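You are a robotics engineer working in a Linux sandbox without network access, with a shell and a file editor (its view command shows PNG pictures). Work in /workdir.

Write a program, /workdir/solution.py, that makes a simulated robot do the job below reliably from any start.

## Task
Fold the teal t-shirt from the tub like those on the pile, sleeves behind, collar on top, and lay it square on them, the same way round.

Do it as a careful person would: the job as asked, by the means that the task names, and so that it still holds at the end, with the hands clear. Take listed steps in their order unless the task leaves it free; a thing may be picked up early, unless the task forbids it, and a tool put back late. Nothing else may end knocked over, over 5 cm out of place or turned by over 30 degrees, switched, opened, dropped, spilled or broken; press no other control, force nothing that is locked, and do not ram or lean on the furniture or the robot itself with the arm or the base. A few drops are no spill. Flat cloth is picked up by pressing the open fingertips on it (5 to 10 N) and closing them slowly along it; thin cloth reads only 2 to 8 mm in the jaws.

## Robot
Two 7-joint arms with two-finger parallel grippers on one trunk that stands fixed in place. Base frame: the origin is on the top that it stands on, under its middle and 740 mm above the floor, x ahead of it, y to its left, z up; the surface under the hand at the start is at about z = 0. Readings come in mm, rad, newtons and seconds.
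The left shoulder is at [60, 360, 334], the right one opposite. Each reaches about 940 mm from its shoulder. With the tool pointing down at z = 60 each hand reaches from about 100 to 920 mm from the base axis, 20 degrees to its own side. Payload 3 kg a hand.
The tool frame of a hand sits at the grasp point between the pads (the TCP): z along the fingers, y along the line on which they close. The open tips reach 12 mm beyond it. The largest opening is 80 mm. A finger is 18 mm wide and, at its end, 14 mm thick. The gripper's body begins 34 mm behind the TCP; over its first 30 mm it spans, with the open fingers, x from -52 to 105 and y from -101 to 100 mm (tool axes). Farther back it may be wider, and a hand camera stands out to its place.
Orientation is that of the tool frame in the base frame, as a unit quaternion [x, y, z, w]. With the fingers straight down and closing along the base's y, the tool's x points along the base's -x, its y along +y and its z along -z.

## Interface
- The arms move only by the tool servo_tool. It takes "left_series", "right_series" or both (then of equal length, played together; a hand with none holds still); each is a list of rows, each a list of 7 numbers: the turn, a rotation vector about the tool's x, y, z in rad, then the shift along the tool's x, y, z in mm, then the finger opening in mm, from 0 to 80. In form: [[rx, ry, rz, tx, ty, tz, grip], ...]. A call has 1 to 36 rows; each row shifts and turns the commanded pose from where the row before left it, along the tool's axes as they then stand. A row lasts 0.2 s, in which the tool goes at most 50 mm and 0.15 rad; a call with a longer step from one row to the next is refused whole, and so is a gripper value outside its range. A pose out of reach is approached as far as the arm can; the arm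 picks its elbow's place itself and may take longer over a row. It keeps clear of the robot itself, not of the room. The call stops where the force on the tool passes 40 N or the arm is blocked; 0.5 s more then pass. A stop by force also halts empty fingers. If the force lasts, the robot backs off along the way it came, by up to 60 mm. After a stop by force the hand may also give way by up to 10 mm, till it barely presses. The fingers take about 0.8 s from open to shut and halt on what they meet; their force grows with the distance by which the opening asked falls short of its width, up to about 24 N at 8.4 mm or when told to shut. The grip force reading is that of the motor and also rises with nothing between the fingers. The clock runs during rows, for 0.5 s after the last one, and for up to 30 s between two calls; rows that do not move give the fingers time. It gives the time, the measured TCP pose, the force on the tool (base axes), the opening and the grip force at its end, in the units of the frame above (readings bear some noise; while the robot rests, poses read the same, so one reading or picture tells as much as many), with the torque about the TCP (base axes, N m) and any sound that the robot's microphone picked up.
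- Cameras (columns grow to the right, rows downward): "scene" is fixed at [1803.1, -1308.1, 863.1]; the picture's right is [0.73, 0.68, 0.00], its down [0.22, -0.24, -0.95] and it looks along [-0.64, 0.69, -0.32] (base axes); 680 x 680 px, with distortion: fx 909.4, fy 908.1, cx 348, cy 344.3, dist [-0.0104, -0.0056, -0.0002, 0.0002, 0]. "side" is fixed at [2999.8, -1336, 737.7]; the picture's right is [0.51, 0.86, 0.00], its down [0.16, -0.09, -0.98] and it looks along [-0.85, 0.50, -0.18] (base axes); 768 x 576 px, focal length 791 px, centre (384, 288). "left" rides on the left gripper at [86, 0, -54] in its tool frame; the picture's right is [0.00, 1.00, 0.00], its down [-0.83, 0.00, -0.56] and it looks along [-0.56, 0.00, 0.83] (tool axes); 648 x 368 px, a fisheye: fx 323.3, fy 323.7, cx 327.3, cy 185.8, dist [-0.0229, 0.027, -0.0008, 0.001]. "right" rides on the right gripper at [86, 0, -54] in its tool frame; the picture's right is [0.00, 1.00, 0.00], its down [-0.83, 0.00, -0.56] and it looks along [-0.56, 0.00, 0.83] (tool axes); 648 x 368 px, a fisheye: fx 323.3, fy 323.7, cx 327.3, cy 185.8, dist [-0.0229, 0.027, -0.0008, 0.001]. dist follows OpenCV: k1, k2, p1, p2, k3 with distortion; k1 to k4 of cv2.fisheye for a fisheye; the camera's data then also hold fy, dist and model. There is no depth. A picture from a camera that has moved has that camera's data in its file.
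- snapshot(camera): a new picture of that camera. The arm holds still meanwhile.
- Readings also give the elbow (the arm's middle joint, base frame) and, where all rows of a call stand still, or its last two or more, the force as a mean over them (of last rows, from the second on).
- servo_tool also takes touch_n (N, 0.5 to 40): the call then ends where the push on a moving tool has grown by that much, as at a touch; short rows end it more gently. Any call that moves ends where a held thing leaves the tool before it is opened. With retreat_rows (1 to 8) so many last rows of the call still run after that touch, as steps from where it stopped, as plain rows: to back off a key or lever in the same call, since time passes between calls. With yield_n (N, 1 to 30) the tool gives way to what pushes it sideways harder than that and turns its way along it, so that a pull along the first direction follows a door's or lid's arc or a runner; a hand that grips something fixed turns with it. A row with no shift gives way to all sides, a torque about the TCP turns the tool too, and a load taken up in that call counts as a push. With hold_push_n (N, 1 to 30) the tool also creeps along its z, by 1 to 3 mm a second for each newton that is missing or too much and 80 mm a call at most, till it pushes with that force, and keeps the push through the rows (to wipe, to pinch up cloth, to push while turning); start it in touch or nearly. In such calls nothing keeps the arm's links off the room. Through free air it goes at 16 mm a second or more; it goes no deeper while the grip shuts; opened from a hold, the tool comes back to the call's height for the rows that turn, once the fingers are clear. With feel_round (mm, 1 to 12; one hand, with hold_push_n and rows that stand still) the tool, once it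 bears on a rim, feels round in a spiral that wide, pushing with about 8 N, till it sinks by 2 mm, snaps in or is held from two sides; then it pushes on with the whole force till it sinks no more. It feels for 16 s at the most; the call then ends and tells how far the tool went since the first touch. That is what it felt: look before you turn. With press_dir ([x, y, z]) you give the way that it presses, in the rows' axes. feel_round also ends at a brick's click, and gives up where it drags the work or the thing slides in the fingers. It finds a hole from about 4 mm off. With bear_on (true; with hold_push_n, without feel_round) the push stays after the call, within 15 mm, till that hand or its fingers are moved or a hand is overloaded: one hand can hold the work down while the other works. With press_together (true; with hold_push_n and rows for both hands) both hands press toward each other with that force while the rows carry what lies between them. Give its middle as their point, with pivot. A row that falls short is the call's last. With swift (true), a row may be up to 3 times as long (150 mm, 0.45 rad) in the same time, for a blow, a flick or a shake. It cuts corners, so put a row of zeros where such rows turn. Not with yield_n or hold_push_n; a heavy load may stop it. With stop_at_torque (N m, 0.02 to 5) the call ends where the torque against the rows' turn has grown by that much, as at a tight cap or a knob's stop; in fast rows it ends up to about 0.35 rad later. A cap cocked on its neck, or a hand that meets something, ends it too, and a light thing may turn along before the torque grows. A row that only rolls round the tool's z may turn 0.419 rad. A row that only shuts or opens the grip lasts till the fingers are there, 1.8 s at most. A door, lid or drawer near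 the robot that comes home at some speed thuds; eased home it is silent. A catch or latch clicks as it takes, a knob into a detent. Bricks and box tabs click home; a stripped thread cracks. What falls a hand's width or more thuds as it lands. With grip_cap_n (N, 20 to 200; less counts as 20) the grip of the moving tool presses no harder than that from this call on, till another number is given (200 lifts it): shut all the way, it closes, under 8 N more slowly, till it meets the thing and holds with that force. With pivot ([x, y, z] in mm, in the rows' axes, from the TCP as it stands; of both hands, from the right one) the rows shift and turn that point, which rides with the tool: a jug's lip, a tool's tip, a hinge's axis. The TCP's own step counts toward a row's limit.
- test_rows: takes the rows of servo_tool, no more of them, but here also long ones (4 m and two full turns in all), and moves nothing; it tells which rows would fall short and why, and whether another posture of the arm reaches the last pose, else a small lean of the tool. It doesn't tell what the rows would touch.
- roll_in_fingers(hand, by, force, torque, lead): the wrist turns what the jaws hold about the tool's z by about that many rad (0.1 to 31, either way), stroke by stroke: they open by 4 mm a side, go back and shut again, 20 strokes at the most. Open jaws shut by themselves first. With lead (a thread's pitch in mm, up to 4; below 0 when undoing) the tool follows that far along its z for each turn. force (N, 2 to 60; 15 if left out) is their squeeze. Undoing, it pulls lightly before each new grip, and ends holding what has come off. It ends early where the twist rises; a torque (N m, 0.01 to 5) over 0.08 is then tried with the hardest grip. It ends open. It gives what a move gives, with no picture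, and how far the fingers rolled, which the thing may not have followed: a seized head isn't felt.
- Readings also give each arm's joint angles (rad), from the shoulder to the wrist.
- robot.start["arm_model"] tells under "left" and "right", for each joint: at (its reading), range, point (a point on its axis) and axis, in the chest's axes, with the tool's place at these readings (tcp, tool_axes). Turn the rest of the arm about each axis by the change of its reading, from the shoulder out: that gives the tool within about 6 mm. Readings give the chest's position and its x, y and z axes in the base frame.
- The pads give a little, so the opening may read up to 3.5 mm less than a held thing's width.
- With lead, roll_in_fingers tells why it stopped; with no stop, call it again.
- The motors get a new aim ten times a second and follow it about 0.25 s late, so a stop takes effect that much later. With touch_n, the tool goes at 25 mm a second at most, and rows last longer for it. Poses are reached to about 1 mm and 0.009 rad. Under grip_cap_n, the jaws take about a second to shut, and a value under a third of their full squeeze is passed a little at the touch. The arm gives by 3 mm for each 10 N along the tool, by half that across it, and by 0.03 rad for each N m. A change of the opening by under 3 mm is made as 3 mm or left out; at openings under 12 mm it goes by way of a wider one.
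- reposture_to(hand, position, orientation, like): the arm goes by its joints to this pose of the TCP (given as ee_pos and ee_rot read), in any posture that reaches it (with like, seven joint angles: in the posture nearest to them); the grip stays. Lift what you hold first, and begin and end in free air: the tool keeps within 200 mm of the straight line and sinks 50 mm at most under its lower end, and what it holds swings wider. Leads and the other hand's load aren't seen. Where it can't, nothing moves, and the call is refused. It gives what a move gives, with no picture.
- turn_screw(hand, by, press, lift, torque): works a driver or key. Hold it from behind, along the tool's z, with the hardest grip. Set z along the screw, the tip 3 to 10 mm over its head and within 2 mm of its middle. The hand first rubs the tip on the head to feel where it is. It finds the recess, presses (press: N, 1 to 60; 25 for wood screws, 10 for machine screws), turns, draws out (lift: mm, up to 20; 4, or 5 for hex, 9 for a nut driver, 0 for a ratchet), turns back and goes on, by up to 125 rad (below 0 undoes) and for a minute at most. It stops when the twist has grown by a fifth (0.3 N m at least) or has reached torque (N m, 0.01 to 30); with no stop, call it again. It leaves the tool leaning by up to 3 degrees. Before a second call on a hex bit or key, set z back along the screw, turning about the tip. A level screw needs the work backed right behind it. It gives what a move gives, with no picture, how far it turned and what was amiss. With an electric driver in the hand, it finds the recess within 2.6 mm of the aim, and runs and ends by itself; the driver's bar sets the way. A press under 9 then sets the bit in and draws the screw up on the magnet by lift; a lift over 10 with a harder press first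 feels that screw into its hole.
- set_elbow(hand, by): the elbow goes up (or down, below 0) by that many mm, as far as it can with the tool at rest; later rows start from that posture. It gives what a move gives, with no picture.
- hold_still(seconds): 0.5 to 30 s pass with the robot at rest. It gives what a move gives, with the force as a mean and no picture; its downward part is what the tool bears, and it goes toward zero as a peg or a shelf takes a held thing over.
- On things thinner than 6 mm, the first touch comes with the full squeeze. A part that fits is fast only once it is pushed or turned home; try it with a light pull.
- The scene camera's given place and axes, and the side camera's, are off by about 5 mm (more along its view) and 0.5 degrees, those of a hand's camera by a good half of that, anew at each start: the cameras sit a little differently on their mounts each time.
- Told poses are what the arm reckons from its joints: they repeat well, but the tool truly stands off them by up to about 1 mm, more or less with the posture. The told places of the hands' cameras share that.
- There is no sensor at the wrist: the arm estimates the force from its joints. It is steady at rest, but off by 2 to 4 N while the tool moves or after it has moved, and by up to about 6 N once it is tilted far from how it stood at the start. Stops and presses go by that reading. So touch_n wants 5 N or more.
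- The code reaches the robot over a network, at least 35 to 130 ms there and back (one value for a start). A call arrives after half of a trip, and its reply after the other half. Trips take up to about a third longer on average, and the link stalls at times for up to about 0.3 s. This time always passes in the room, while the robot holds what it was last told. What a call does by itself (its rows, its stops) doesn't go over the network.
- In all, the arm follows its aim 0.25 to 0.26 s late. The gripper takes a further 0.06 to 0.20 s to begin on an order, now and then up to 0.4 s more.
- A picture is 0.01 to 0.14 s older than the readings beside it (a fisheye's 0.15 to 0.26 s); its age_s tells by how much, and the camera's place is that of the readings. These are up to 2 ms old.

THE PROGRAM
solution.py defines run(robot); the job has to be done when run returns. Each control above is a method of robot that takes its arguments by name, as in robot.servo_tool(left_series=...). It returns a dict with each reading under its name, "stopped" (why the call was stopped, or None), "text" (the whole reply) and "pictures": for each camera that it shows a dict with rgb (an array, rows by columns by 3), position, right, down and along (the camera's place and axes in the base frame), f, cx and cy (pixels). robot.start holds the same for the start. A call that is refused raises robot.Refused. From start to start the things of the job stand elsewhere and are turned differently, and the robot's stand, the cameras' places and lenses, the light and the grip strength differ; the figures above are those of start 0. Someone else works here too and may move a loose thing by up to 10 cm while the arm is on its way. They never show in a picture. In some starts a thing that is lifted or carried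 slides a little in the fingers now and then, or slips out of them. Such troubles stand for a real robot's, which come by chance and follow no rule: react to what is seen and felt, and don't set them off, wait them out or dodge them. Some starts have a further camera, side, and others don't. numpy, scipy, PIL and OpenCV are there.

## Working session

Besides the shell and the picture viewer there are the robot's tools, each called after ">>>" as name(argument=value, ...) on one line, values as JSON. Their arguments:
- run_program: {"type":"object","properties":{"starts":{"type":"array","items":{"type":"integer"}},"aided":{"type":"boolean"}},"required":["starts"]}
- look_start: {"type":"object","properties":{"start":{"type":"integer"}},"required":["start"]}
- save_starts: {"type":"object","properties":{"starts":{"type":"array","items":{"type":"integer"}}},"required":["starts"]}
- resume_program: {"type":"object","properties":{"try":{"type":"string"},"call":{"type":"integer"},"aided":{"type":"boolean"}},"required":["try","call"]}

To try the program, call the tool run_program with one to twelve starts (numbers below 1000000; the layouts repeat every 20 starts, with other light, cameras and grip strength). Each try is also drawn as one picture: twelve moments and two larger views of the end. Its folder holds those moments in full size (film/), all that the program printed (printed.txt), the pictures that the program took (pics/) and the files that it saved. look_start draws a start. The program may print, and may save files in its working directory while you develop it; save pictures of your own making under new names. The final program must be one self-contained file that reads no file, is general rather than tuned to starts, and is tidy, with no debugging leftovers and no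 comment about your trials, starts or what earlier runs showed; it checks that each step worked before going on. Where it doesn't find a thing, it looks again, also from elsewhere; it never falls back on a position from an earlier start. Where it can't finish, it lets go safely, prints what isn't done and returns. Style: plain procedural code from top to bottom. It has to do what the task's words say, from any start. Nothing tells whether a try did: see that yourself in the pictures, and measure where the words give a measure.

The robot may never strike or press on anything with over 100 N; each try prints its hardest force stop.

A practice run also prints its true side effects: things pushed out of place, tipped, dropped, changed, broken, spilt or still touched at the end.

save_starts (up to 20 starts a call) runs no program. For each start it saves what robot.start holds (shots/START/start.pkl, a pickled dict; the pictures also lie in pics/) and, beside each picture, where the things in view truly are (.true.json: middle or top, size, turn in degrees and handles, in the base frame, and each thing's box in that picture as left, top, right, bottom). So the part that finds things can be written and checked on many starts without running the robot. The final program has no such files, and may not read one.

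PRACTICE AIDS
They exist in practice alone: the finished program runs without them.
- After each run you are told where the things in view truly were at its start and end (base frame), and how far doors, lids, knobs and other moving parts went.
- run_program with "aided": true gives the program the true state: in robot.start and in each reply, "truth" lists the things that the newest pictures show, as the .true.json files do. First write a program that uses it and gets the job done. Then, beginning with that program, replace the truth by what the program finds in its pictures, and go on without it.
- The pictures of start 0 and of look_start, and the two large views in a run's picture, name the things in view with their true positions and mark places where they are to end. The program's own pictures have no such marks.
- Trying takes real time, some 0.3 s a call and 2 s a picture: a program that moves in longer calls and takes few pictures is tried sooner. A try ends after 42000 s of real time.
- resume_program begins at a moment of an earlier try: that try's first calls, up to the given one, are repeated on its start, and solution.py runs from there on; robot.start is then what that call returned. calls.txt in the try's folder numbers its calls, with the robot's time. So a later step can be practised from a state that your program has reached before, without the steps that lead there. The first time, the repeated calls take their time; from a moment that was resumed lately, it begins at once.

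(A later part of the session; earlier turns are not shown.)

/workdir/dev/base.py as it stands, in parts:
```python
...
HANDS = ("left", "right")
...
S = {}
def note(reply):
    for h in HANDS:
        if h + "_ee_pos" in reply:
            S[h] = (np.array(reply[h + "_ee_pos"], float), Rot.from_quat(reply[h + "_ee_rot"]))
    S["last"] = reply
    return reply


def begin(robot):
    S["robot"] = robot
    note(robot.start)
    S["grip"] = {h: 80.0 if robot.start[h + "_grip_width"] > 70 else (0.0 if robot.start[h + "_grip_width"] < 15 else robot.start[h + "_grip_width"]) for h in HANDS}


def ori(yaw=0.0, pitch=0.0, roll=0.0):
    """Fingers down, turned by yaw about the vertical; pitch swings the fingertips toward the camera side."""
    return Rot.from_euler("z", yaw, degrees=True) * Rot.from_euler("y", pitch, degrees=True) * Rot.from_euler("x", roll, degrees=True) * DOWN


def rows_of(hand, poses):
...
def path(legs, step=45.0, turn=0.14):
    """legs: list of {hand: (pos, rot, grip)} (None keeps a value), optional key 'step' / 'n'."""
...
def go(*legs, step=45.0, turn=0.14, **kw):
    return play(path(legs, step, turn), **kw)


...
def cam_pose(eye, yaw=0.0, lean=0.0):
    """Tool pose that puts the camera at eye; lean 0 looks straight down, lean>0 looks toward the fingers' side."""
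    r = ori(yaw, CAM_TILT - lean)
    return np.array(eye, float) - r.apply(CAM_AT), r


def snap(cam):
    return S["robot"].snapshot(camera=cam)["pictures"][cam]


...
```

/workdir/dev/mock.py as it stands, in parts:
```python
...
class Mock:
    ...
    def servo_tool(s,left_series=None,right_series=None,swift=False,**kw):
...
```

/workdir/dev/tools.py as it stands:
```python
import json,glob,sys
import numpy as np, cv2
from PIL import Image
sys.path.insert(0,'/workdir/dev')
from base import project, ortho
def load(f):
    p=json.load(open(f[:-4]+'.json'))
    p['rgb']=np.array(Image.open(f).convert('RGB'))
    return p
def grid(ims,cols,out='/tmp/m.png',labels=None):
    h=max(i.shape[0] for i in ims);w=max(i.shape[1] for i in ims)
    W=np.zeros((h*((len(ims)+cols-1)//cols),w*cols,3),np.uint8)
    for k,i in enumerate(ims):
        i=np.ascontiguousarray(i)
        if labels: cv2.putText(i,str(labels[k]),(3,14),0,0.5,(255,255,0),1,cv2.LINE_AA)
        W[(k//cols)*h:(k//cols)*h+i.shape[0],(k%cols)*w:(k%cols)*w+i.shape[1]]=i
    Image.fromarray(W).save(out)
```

View /tmp/m.png

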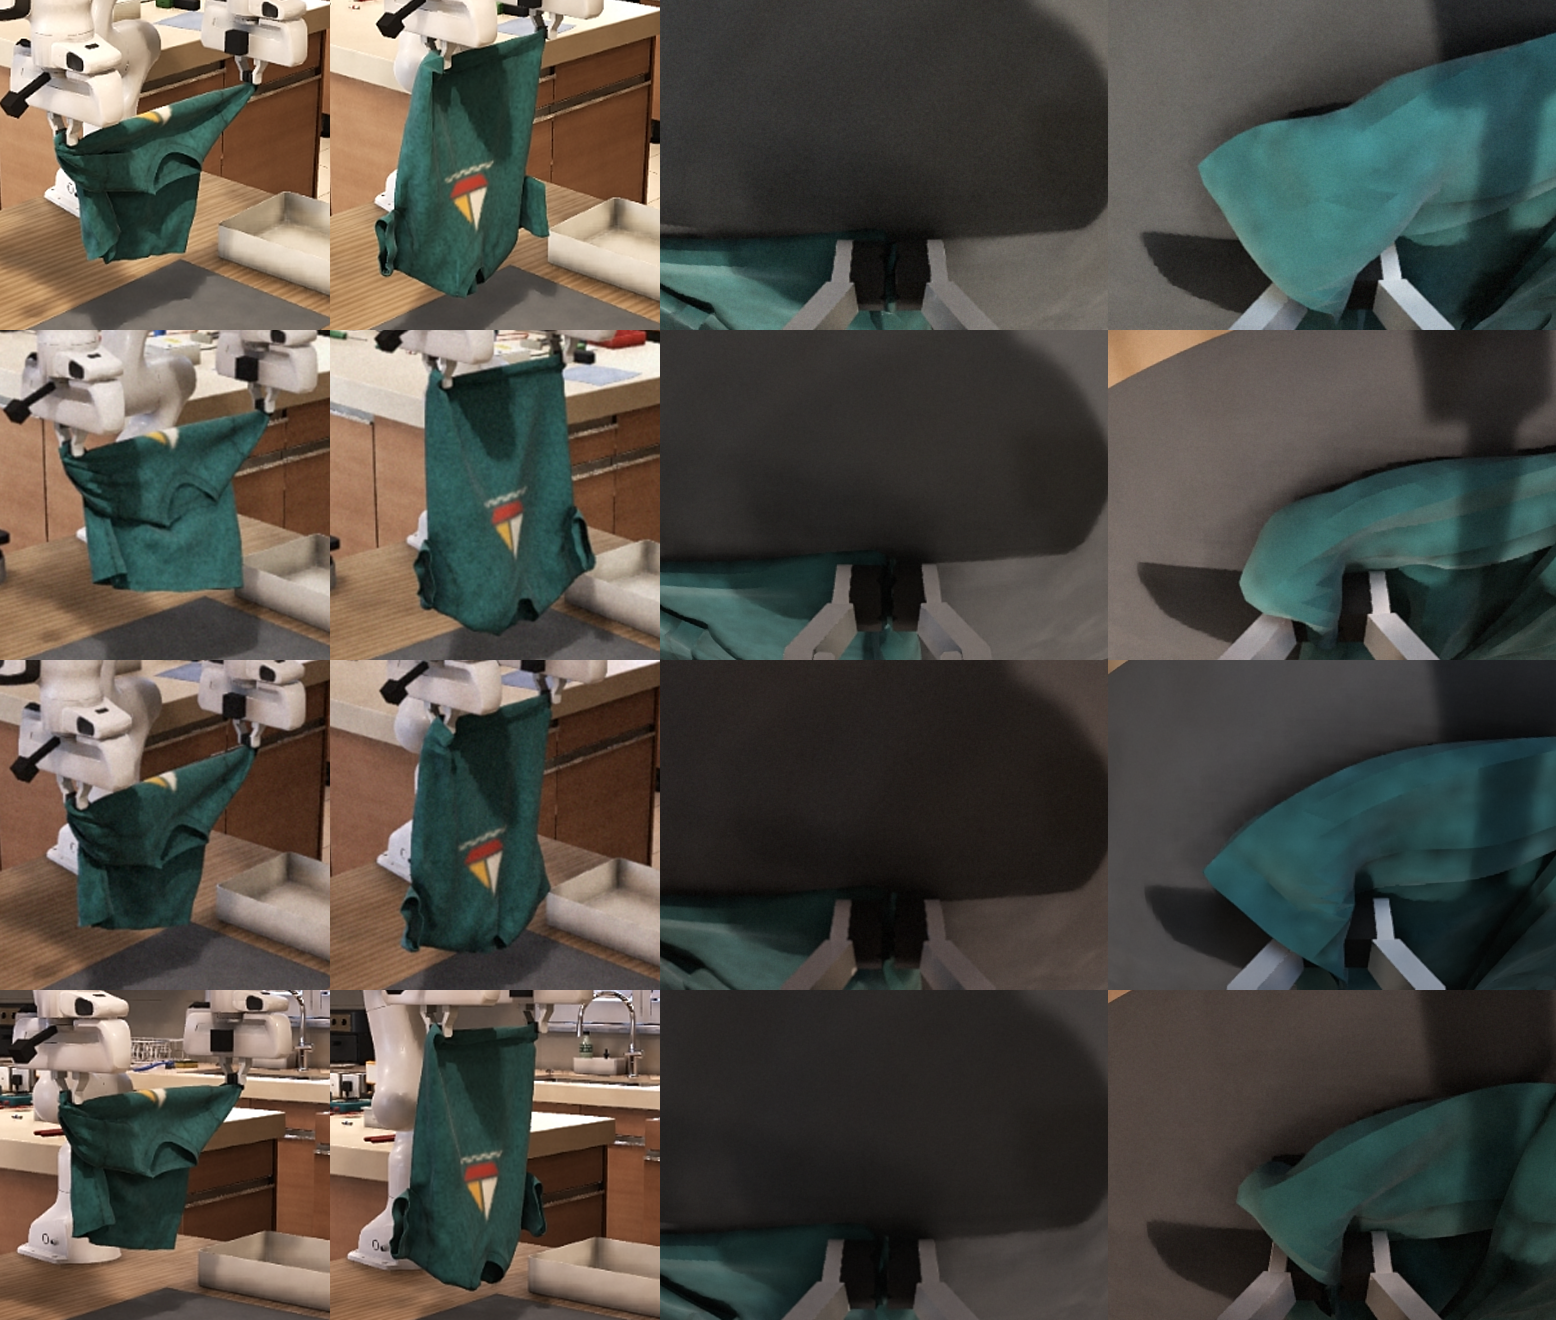

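```bash
cd /workdir
cat > dev/e5.py <<'EOF'
def head(tag, r):
    lines = [l for l in r["text"].split("\n") if not l.startswith(("left_", "right_", "chest", "time_s"))]
    print(tag, "t=%.1f" % r.get("time_s", -1), r.get("left_ee_pos"), r.get("left_joint angles"), r.get("right_ee_pos"), r.get("right_joint angles"), lines, [k for k in r if not k.startswith(("left_", "right_", "chest"))], file=LOG, flush=True)


def run(robot):
    global LOG
    LOG = open("log.txt", "w")
    begin(robot)
    head("a", go({"left": ([400, 160, 300], ori(-90)), "right": ([400, -100, 300], ori(90))}, {"left": ([220, 160, 60],), "right": ([220, -100, 60],)}))
    head("b", go({h: (S[h][0] + [0, 0, 100],) for h in HANDS}, {"left": cam_pose([470, 30, 650]), "right": ([400, -380, 350], ori(90))}))
    head("c", go({"left": ([400, 160, 300], ori(-90)), "right": ([400, -160, 300], ori(90))}))
    for tag, rows, kw in (("g1", [[0, 0, 0, 0, 0, 0, 44]], {}), ("g2", [[0, 0, 0, 0, 0, 0.6, g] for g in (36, 28, 20, 12, 0, 0, 0)], {}), ("g3", [[0, 0, 0, 0, 0, 0, 44]], {}),
                          ("g4", [[0, 0, 0, 0, 0, 0, 0]], {"grip_cap_n": 40}), ("g5", [[0, 0, 0, 0, 0, 0, 44]], {"grip_cap_n": 200}), ("g6", [[0, 0, 0, 0, 0, 0.3, g] for g in (36, 28, 20, 12, 0, 0, 0)], {})):
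        r = note(robot.servo_tool(left_series=rows, **kw))
        print(tag, r["time_s"], r["left_grip_width"], r["left_finger_force"], file=LOG)
    S["grip"]["left"] = 40
    for p, yaw in (([150, 160, 20], -90), ([100, 160, 20], -90), ([200, 300, 20], -90), ([200, 360, 20], -90), ([250, 400, 20], -90), ([680, 160, 480], -90), ([720, 160, 400], -90), ([800, 160, 100], -90), ([600, -300, 100], -90), ([500, 160, 600], -90), ([300, 160, 600], -90)):
        q = np.array(p, float)
        r = robot.test_rows(left_series=rows_of("left", [(q, ori(yaw), 40)]))
        print("test", p, r["text"], [k for k in r], file=LOG)
    head("d", go({"left": ([400, 90, 100],), "right": ([400, -90, 100],)}))
    head("e", go({"left": ([400, 70, 100],), "right": ([400, -70, 100],)}, step=8, touch_n=8))
    head("f", go({"left": ([400, 50, 100],), "right": ([400, -50, 100],)}, step=8, touch_n=8))
    snap("scene")
    head("g", go({"left": ([400, 120, 150],), "right": ([400, -120, 150],)}, {"left": ([400, 160, 200],), "right": ([400, -160, 200],)}))
    head("h", go({"left": ([250, 120, 150], ori(0)), "right": ([600, -20, 150], ori(180))}, {"left": ([250, 60, 100],), "right": ([600, 60, 100],)}))
    snap("scene")
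EOF
cat dev/base.py dev/e5.py > solution.py
```

```text
(no output)
```

>>> run_program(starts=[0])

```text
start 0: the program ran to its end; ended at 36 s after 27 calls; force stops 0; side effects: none; picture: runs/006_start0/film.png
truly, at the start (base frame, mm): teal t-shirt middle [587.0, 171.0, 31.0], its own corners (two of the hem, then the upper outer ends) [[577.0, 204.0, 8.0], [569.0, 178.0, 1.0], [499.0, 116.0, 1.0], [688.0, 195.0, 2.0]], the middle of its top edge [603.0, 127.0, 2.0], 21% lying open; white washing tub middle [533.0, 404.0, 35.0], turned 89.0 degrees; folded teal t-shirt middle [534.0, -325.0, 31.0], turned 91.0 degrees; folded teal t-shirt middle [535.0, -328.0, 10.0], turned 89.0 degrees
truly, at the end (base frame, mm): teal t-shirt middle [587.0, 171.0, 31.0], its own corners (two of the hem, then the upper outer ends) [[577.0, 204.0, 8.0], [569.0, 178.0, 1.0], [499.0, 116.0, 1.0], [688.0, 195.0, 2.0]], the middle of its top edge [603.0, 127.0, 2.0], 21% lying open; caddy divider middle [512.0, 108.0, -147.0], turned 90.0 degrees; caddy divider middle [512.0, 148.0, -147.0], turned 90.0 degrees; new diaphragm middle [525.0, -10.0, -172.0], turned 90.0 degrees; white spares tray middle [525.0, -10.0, -179.0], turned 90.0 degrees; caddy handle middle [420.0, 200.0, -146.0], turned 90.0 degrees; caddy grid middle [515.0, 205.0, -169.0], turned 90.0 degrees; cream drip tray middle [480.0, 200.0, -174.0], turned 90.0 degrees; red tray middle [360.0, -90.0, -172.0], turned 90.0 degrees; fill valve body middle [520.0, -160.0, -142.0], turned 90.0 degrees; white washing tub middle [533.0, 404.0, 35.0], turned 89.0 degrees; caddy grid middle [515.0, 283.0, -169.0], turned 90.0 degrees; folded teal t-shirt middle [534.0, -325.0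, 31.0], turned 91.0 degrees; folded teal t-shirt middle [535.0, -328.0, 10.0], turned 89.0 degrees; inlet sleeve middle [315.0, -30.0, -311.0], turned 90.0 degrees; arm bearing middle [538.0, 150.0, -328.0], turned 90.0 degrees
```

```bash
cd /workdir; ls runs/006_start0; cat runs/006_start0/log.txt runs/006_start0/*/log.txt log.txt 2>/dev/null
```

```text
calls.txt
film
film.png
log.txt
pics
printed.txt
solution.py
a t=5.7 [220.0, 159.7, 60.3] [-0.649, -0.173, 1.913, 3.021, 1.21, 0.175, -1.504] [219.5, -100.2, 59.9] [0.82, 0.073, 0.152, 2.99, -0.173, 0.08, -0.426] ["left joints allow a turn about the tool's z of: [2.094, -3.665]", "right joints allow a turn about the tool's z of: [3.491, -3.491]"] ['stopped', 'text', 'time_s', "left joints allow a turn about the tool's z of", "right joints allow a turn about the tool's z of", 'pictures']
b t=7.7 [220.7, 158.5, 107.4] [-0.096, -1.33, 1.6, 3.032, 1.573, 1.33, -1.553] [219.8, -100.0, 126.9] [0.845, -0.262, 0.223, 3.021, 0.15, 0.38, -0.648] ['left hand out of reach, approached as far as the arm can: row 2 (row 2: joint 4 at its end (1 is at the shoulder); short by 20.0 mm and 0.0 rad)', "left joints allow a turn about the tool's z of: [2.094, -3.491]", "right joints allow a turn about the tool's z of: [3.316, -3.665]"] ['stopped', 'text', 'time_s', 'left hand out of reach, approached as far as the arm can', "left joints allow a turn about the tool's z of", "right joints allow a turn about the tool's z of", 'pictures']
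c t=10.3 [399.9, 159.2, 300.0] [-0.798, -1.147, 1.115, 2.512, 0.963, 1.473, -1.806] [400.9, -159.8, 299.2] [0.595, -0.428, -0.063, 2.601, -0.028, 0.969, -1.018] ["left joints allow a turn about the tool's z of: [2.443, 0.0]", "right joints allow a turn about the tool's z of: [3.84, -3.491]"] ['stopped', 'text', 'time_s', "left joints allow a turn about the tool's z of", "right joints allow a turn about the tool's z of", 'pictures']
g1 12.3 44.0 0.0
g2 15.3 0.0 19.1
g3 16.8 44.0 0.1
g4 18.5 0.0 18.4
g5 20.0 44.0 0.2
g6 23.0 0.0 19.1
test [150, 160, 20] left hand would fall short: row 1 (row 1: joint 4 at its end (1 is at the shoulder); short by 93.0 mm and 0.0 rad; another posture of the arm reaches the last pose) ['stopped', 'text', 'left hand would fall short', 'pictures']
test [100, 160, 20] left hand would fall short: row 1 (row 1: joint 4 at its end (1 is at the shoulder); short by 167.0 mm and 0.0 rad; no clear posture reaches the last pose from here; it does with the tool turned by [0.192, 0.192, 0.0] rad about the base axes) ['stopped', 'text', 'left hand would fall short', 'pictures']
test [200, 300, 20] left hand would fall short: row 1 (row 1: joint 2, 4 at its end (1 is at the shoulder); short by 160.0 mm and 0.0 rad; no clear posture reaches the last pose from here) ['stopped', 'text', 'left hand would fall short', 'pictures']
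test [200, 360, 20] left hand would fall short: row 1 (row 1: joint 4 at its end (1 is at the shoulder); short by 194.0 mm and 0.0 rad; no clear posture reaches the last pose from here) ['stopped', 'text', 'left hand would fall short', 'pictures']
test [250, 400, 20] left hand would fall short: row 1 (row 1: the arm would meet the robot's body; short by 165.0 mm and 0.0 rad; no clear posture reaches the last pose from here; it does with the tool turned by [0.0, 0.262, 0.0] rad about the base axes) ['stopped', 'text', 'left hand would fall short', 'pictures']
test [680, 160, 480] every row is in reach ['stopped', 'text', 'every row is in reach', 'pictures']
test [720, 160, 400] every row is in reach ['stopped', 'text', 'every row is in reach', 'pictures']
test [800, 160, 100] every row is in reach ['stopped', 'text', 'every row is in reach', 'pictures']
test [600, -300, 100] left hand would fall short: row 1 (row 1: the arm would meet the other arm; short by 252.0 mm and 0.0 rad; no clear posture reaches the last pose from here) ['stopped', 'text', 'left hand would fall short', 'pictures']
test [500, 160, 600] every row is in reach ['stopped', 'text', 'every row is in reach', 'pictures']
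test [300, 160, 600] every row is in reach ['stopped', 'text', 'every row is in reach', 'pictures']
d t=27.5 [398.7, 89.4, 99.3] [-0.178, 0.227, 0.782, 2.601, -0.41, 0.414, -0.606] [399.4, -90.4, 100.1] [0.653, 0.148, 0.017, 2.62, 0.0, 0.375, -0.901] ["left joints allow a turn about the tool's z of: [3.491, -2.967]", "right joints allow a turn about the tool's z of: [3.142, -3.491]"] ['stopped', 'text', 'time_s', "left joints allow a turn about the tool's z of", "right joints allow a turn about the tool's z of", 'pictures']
e t=29.0 [401.5, 70.7, 100.4] [-0.133, 0.258, 0.768, 2.555, -0.435, 0.44, -0.56] [400.0, -69.4, 99.9] [0.674, 0.176, 0.03, 2.574, -0.005, 0.391, -0.86] ["left joints allow a turn about the tool's z of: [3.491, -2.793]", "right joints allow a turn about the tool's z of: [3.491, -3.491]"] ['stopped', 'text', 'time_s', "left joints allow a turn about the tool's z of", "right joints allow a turn about the tool's z of", 'pictures']
f t=30.5 [399.9, 51.8, 99.9] [-0.087, 0.29, 0.754, 2.517, -0.454, 0.454, -0.511] [400.3, -52.1, 99.3] [0.688, 0.202, 0.044, 2.538, -0.002, 0.4, -0.836] ["left joints allow a turn about the tool's z of: [3.665, -2.793]", "right joints allow a turn about the tool's z of: [2.967, -3.491]"] ['stopped', 'text', 'time_s', "left joints allow a turn about the tool's z of", "right joints allow a turn about the tool's z of", 'pictures']
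g t=32.2 [399.0, 157.5, 201.0] [-0.229, -0.33, 0.813, 2.704, 0.368, 0.705, -1.306] [400.1, -157.5, 201.6] [0.569, -0.236, -0.035, 2.714, -0.007, 0.663, -1.03] ["left joints allow a turn about the tool's z of: [2.443, -3.84]", "right joints allow a turn about the tool's z of: [3.84, -2.793]"] ['stopped', 'text', 'time_s', "left joints allow a turn about the tool's z of", "right joints allow a turn about the tool's z of", 'pictures']
h t=35.9 [250.4, 59.6, 98.6] [-0.457, -0.456, 1.693, 2.78, 1.011, 0.536, 0.312] [599.3, 59.9, 98.9] [0.607, 0.709, 0.063, 1.649, -0.063, 0.794, -2.442] ["left joints allow a turn about the tool's z of: [4.538, -1.92]", "right joints allow a turn about the tool's z of: [4.887, -1.571]"] ['stopped', 'text', 'time_s', "left joints allow a turn about the tool's z of", "right joints allow a turn about the tool's z of", 'pictures']
```

```bash
cd /workdir
cat > dev/chain.py <<'EOF'
import numpy as np
def sim(P, L=395., N=14, damp=1.0, tau=0.06, mu=0.6, dt=0.004, tail=0.6):
    # P: (B, rows+1, 2) hand waypoints (x,z), 0.2 s apart
    B=len(P); seg=L/N
    X=np.zeros((B,N+1,2)); X[:,:,0]=P[:,0,0:1]; X[:,:,1]=P[:,0,1:2]-seg*np.arange(N+1); V=np.zeros_like(X)
    w=np.ones(N+1); w[0]=0; w[-5:]=0.7
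    f1=P[:,0].copy(); f2=f1.copy(); T=(P.shape[1]-1)*0.2
    touched=np.zeros(B,bool); rec=np.zeros((B,4)); hist=[]
    damp=np.broadcast_to(damp,(B,))[:,None,None]
    for k in range(int((T+tail)/dt)):
        t=min(k*dt/0.2,P.shape[1]-1-1e-9); i=int(t); a=P[:,i]+(P[:,i+1]-P[:,i])*(t-i)
        f1+=(a-f1)*dt/tau; f2+=(f1-f2)*dt/tau
        V[:,:,1]-=9810*dt; V*=1-damp*dt
        Y=X+V*dt; Y[:,0]=f2
        for it in range(8):
            for o in (0,1):
                d=Y[:,o+1::2]-Y[:,o:-1:2]; n=np.linalg.norm(d,axis=2,keepdims=True)
                wa=w[o:-1:2][None,:,None]; wb=w[o+1::2][None,:,None]
                c=d*(1-seg/n)/(wa+wb); Y[:,o:-1:2]+=wa*c; Y[:,o+1::2]-=wb*c
        pen=np.maximum(-Y[:,:,1],0); dx=Y[:,:,0]-X[:,:,0]
        Y[:,:,0]-=np.clip(dx,-mu*pen,mu*pen); Y[:,:,1]+=pen
        V=(Y-X)/dt; X=Y
        now=(pen.max(1)>0)&~touched
        ch=X[:,-1]-X[:,0]
        rec[now]=np.stack([np.degrees(np.arctan2(ch[:,0],-ch[:,1])),np.linalg.norm(ch,axis=1)/L,X[:,-1,0],X[:,0,1]],1)[now]; touched|=now
        if k%25==0: hist.append(X.copy())
    return rec,X,np.array(hist)
if __name__=='__main__':
    rng=np.random.default_rng(0)
    for n in (7,10):
        mean=np.stack([np.r_[np.full(n-3,480.),470,430,370],np.r_[np.full(n-3,440.),330,200,80]],1); sd=np.stack([np.full(n,90.),np.full(n,25.)],1)
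        for g in range(14):
            C=mean+sd*rng.standard_normal((150,n,2)); P=np.concatenate([np.tile([[[480,440.]]],(150,1,1)),C],1)
            P[:,:,0]=P[:,:,0].clip(360,640); P[:,:,1]=P[:,:,1].clip(60,480)
            for i in range(1,n+1):
                d=P[:,i]-P[:,i-1]; m=np.linalg.norm(d,axis=1,keepdims=True); P[:,i]=P[:,i-1]+d*np.minimum(1,145/np.maximum(m,1e-6))
            e=np.array([330,50.]); P=np.concatenate([P,(P[:,-1:]+e)/2,np.tile(e,(150,1,1))],1)
            rec,X,_=sim(np.concatenate([P,P]),damp=np.r_[np.full(150,0.5),np.full(150,2.5)],tail=0.2)
            sc=np.minimum(rec[:,0],70)+150*(rec[:,1]-1)+0.3*(X[:,-1,0]-X[:,0,0]-380)
            sc=np.minimum(sc[:150],sc[150:])-0.02*np.abs(np.diff(P,2,axis=1)).sum((1,2))*0.5
            o=np.argsort(-sc)[:20]; mean=P[o,1:n+1].mean(0); sd=0.6*sd+0.4*P[o,1:n+1].std(0)+1
        print(n,sc[o[0]].round(1),rec[o[0]].round(2),rec[150+o[0]].round(2),P[o[0]].round().astype(int).tolist())
    P=np.array([[[380,480],[500,480],[640,500],[700,460],[680,320],[600,200],[500,80],[450,70],[400,60]]],float)
    print('old',sim(P,damp=0.5)[0],sim(P,damp=2.5)[0])
EOF
time python3 dev/chain.py
python3 - <<'EOF'
import sys; sys.path.insert(0,'dev')
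from tools import *
ims=[]
for s in (2,4,8,16,17,19,3,11):
  for c in ('left',):
    p=load(f'shots/{s}/pics/000_{c}.png'); f=cv2.GaussianBlur(p['rgb'].astype(np.float32),(0,0),1.0)
    t=(f[...,1]-f[...,0])/(f.sum(2)+15)
    h,_=np.histogram(t[:230],bins=np.arange(-0.04,0.3,0.02)); print(s,c,h//20)
EOF
```

```text
7 30.7 [ 50.95   0.97 774.89 241.08] [ 38.     1.   751.35 310.64] [[480, 440], [400, 470], [373, 479], [513, 438], [640, 402], [598, 416], [511, 334], [462, 197], [396, 124], [330, 50]]
10 29.3 [ 56.9    0.92 767.74 200.88] [ 41.26   1.   772.23 297.19] [[480, 440], [539, 454], [571, 439], [426, 435], [360, 404], [441, 464], [577, 414], [630, 410], [574, 403], [499, 280], [438, 148], [384, 99], [330, 50]]
old [[ 35.51705294   1.00210524 899.7684894  322.18419542]] [[  6.83358975   1.00336327 734.37056632 393.51294232]]
2 left [2182 1416  332   27   26   27   32   72  114  152  231   60    1    0
    0    0]
4 left [1836  981  144   20   20   21   36   82  116  173  209    4    0    0
    0    0]
8 left [1217  881  107   20   22   19   33   60   98  155  223    6    0    0
    0    0]
16 left [1081 1199   88   21   18   20   23   44  108  141  107    0    0    0
    0    0]
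17 left [1640 2131  838  120   32   23   31   59   89  121  218  191   16    1
    0    0]
19 left [2319  234   15   14   13   20   44   72  115  187   58    1    0    0
    0    0]
3 left [2310   34   17   15   18   19   40   51   56  112  147    3    0    0
    0    0]
11 left [3268 1032   47   18   15   16   29   59   78  110  179   99    0    0
    0    0]
real	1m9.395s
user	1m8.608s
sys	0m0.080s
```

```bash
cd /workdir && ls -la . dev runs && cat dev/base.py
```

```text
.:
total 40
drwxr-xr-x  7 agent agent 4096 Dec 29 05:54 .
drwxr-xr-x 22 root  root  4096 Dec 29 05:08 ..
drwxr-xr-x  3 agent agent 4096 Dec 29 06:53 dev
drwxr-xr-x  2 agent agent 4096 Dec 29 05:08 pics
drwxr-xr-x 21 agent agent 4096 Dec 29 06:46 runs
drwxr-xr-x 22 agent agent 4096 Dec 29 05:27 shots
-rw-r--r--  1 agent agent 7555 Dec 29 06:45 solution.py
drwxr-xr-x  3 agent agent 4096 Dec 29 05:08 start0

dev:
total 60
drwxr-xr-x  3 agent agent 4096 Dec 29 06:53 .
drwxr-xr-x  7 agent agent 4096 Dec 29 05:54 ..
-rw-r--r--  1 agent agent 5119 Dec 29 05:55 base.py
-rw-r--r--  1 agent agent 2785 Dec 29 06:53 chain.py
-rw-r--r--  1 agent agent  817 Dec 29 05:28 e1.py
-rw-r--r--  1 agent agent 1094 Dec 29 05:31 e2.py
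-rw-r--r--  1 agent agent  554 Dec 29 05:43 e3.py
-rw-r--r--  1 agent agent 4412 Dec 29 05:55 e4.py
-rw-r--r--  1 agent agent 2436 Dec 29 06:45 e5.py
drwxrwxrwx 14 agent agent 4096 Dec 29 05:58 lock
-rw-r--r--  1 agent agent 2145 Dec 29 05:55 mock.py
-rw-r--r--  1 agent agent  632 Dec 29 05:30 mont.py
-rw-r--r--  1 agent agent  695 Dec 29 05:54 tools.py

runs:
total 84
drwxr-xr-x 21 agent agent 4096 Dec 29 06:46 .
drwxr-xr-x  7 agent agent 4096 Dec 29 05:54 ..
drwxr-xr-x  4 agent agent 4096 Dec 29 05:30 002_start0
drwxr-xr-x  4 agent agent 4096 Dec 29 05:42 003_start0
drwxr-xr-x  4 agent agent 4096 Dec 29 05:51 004_start1
drwxr-xr-x  4 agent agent 4096 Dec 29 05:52 004_start11
drwxr-xr-x  4 agent agent 4096 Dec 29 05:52 004_start13
drwxr-xr-x  4 agent agent 4096 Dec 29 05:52 004_start15
drwxr-xr-x  4 agent agent 4096 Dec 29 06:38 005_start1
drwxr-xr-x  4 agent agent 4096 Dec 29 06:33 005_start10
drwxr-xr-x  4 agent agent 4096 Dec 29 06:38 005_start13
drwxr-xr-x  4 agent agent 4096 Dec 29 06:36 005_start15
drwxr-xr-x  4 agent agent 4096 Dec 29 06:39 005_start18
drwxr-xr-x  4 agent agent 4096 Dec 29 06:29 005_start21
drwxr-xr-x  4 agent agent 4096 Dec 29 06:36 005_start30
drwxr-xr-x  4 agent agent 4096 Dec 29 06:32 005_start33
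drwxr-xr-x  4 agent agent 4096 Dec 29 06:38 005_start35
drwxr-xr-x  4 agent agent 4096 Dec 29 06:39 005_start38
drwxr-xr-x  4 agent agent 4096 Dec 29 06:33 005_start7
drwxr-xr-x  4 agent agent 4096 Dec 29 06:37 005_start9
drwxr-xr-x  4 agent agent 4096 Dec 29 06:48 006_start0
import time
import numpy as np
import cv2
from scipy import ndimage
from scipy.spatial.transform import Rotation as Rot

HANDS = ("left", "right")
DOWN = Rot.from_quat([0, 1, 0, 0])
S = {}


def note(reply):
    for h in HANDS:
        if h + "_ee_pos" in reply:
            S[h] = (np.array(reply[h + "_ee_pos"], float), Rot.from_quat(reply[h + "_ee_rot"]))
    S["last"] = reply
    return reply


def begin(robot):
    S["robot"] = robot
    note(robot.start)
    S["grip"] = {h: 80.0 if robot.start[h + "_grip_width"] > 70 else (0.0 if robot.start[h + "_grip_width"] < 15 else robot.start[h + "_grip_width"]) for h in HANDS}


def ori(yaw=0.0, pitch=0.0, roll=0.0):
    """Fingers down, turned by yaw about the vertical; pitch swings the fingertips toward the camera side."""
    return Rot.from_euler("z", yaw, degrees=True) * Rot.from_euler("y", pitch, degrees=True) * Rot.from_euler("x", roll, degrees=True) * DOWN


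def rows_of(hand, poses):
    p, r = S[hand]
    rows = []
    for q, s, g in poses:
        rows.append([*map(float, (r.inv() * s).as_rotvec()), *map(float, r.inv().apply(q - p)), float(g)])
        p, r = q, s
    return rows


def play(tracks, **kw):
    n = len(next(iter(tracks.values())))
    rows = {h: rows_of(h, t) for h, t in tracks.items()}
    for i in range(0, n, 36):
        reply = note(S["robot"].servo_tool(**{h + "_series": r[i:i + 36] for h, r in rows.items()}, **kw))
        if reply["stopped"]:
            print("stopped:", reply["stopped"])
            break
    for h, t in tracks.items():
        S["grip"][h] = t[-1][2]
    return reply


def path(legs, step=45.0, turn=0.14):
    """legs: list of {hand: (pos, rot, grip)} (None keeps a value), optional key 'step' / 'n'."""
    hands = [h for h in HANDS if any(h in leg for leg in legs)]
    cur = {h: (S[h][0], S[h][1], S["grip"][h]) for h in hands}
    tracks = {h: [] for h in hands}
    for leg in legs:
        goal = {}
        n = leg.get("n", 1)
        for h in hands:
            want = (tuple(leg.get(h, ())) + (None,) * 3)[:3]
            goal[h] = (cur[h][0] if want[0] is None else np.array(want[0], float),
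                       cur[h][1] if want[1] is None else want[1],
                       cur[h][2] if want[2] is None else want[2])
            n = max(n, np.linalg.norm(goal[h][0] - cur[h][0]) / leg.get("step", step),
                    (cur[h][1].inv() * goal[h][1]).magnitude() / turn)
        n = int(np.ceil(n))
        for h in hands:
            w = (cur[h][1].inv() * goal[h][1]).as_rotvec()
            for k in range(1, n + 1):
                tracks[h].append((cur[h][0] + (goal[h][0] - cur[h][0]) * k / n, cur[h][1] * Rot.from_rotvec(w * k / n), goal[h][2]))
        cur = goal
    return tracks


def go(*legs, step=45.0, turn=0.14, **kw):
    return play(path(legs, step, turn), **kw)


CAM_AT = np.array([86.0, 0, -54])
CAM_TILT = 34.3


def cam_pose(eye, yaw=0.0, lean=0.0):
    """Tool pose that puts the camera at eye; lean 0 looks straight down, lean>0 looks toward the fingers' side."""
    r = ori(yaw, CAM_TILT - lean)
    return np.array(eye, float) - r.apply(CAM_AT), r


def snap(cam):
    return S["robot"].snapshot(camera=cam)["pictures"][cam]


def shirt_truth(reply=None):
    reply = reply or S["last"]
    for t in reply.get("truth", []):
        if t["name"] == "teal t-shirt":
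            return t


def brief(tag):
    r = S["last"]
    print(tag, "t=%.1f" % r["time_s"], "real %.0f" % (time.time() - T0), *["| %s %s F%s w%.1f f%.1f" % (h[0], r[h + "_ee_pos"], r[h + "_contact_force"], r[h + "_grip_width"], r[h + "_finger_force"]) for h in HANDS])


def tsnap(cam):
    r = S["robot"].snapshot(camera=cam); S["last"] = {**S["last"], **r}
    t = shirt_truth(r)
    if t:
        print("   truth", cam, {k: t[k] for k in ("centre", "top_z", "own_corners", "neck", "lies_open") if k in t})
    return r["pictures"][cam]


T0 = time.time()


def project(pic, pts):
    d = pts - np.asarray(pic["position"], float)
    x, y, z = d @ np.asarray(pic["right"]), d @ np.asarray(pic["down"]), d @ np.asarray(pic["along"])
    k = pic.get("dist", [0] * 5)
    r = np.hypot(x, y) + 1e-9
    if pic.get("model") == "fisheye":
        a = np.arctan2(r, z)
        s = a * (1 + k[0] * a**2 + k[1] * a**4 + k[2] * a**6 + k[3] * a**8) / r
    else:
        q = (r / z) ** 2
        s = (1 + k[0] * q + k[1] * q * q) / z
    return np.stack([pic["cx"] + pic["f"] * x * s, pic["cy"] + pic.get("fy", pic["f"]) * y * s], -1)


def ortho(pic, x0=0, x1=800, y0=-500, y1=500, z=0.0, res=1.0):
    X, Y = np.meshgrid(np.arange(x0, x1, res), np.arange(y0, y1, res), indexing="ij")
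    uv = project(pic, np.stack([X, Y, np.full_like(X, z, dtype=float)], -1)).astype(np.float32)
    return cv2.remap(pic["rgb"], uv[..., 0], uv[..., 1], cv2.INTER_LINEAR)


def variant():
    import os
    for i in range(100):
        try:
            os.mkdir("/workdir/dev/lock/%d" % i)
            return i
        except FileExistsError:
            pass
        except OSError as e:
            print("no lock", e)
            return int(S["robot"].start["pictures"]["left"]["age_s"] * 1000) % 12
```

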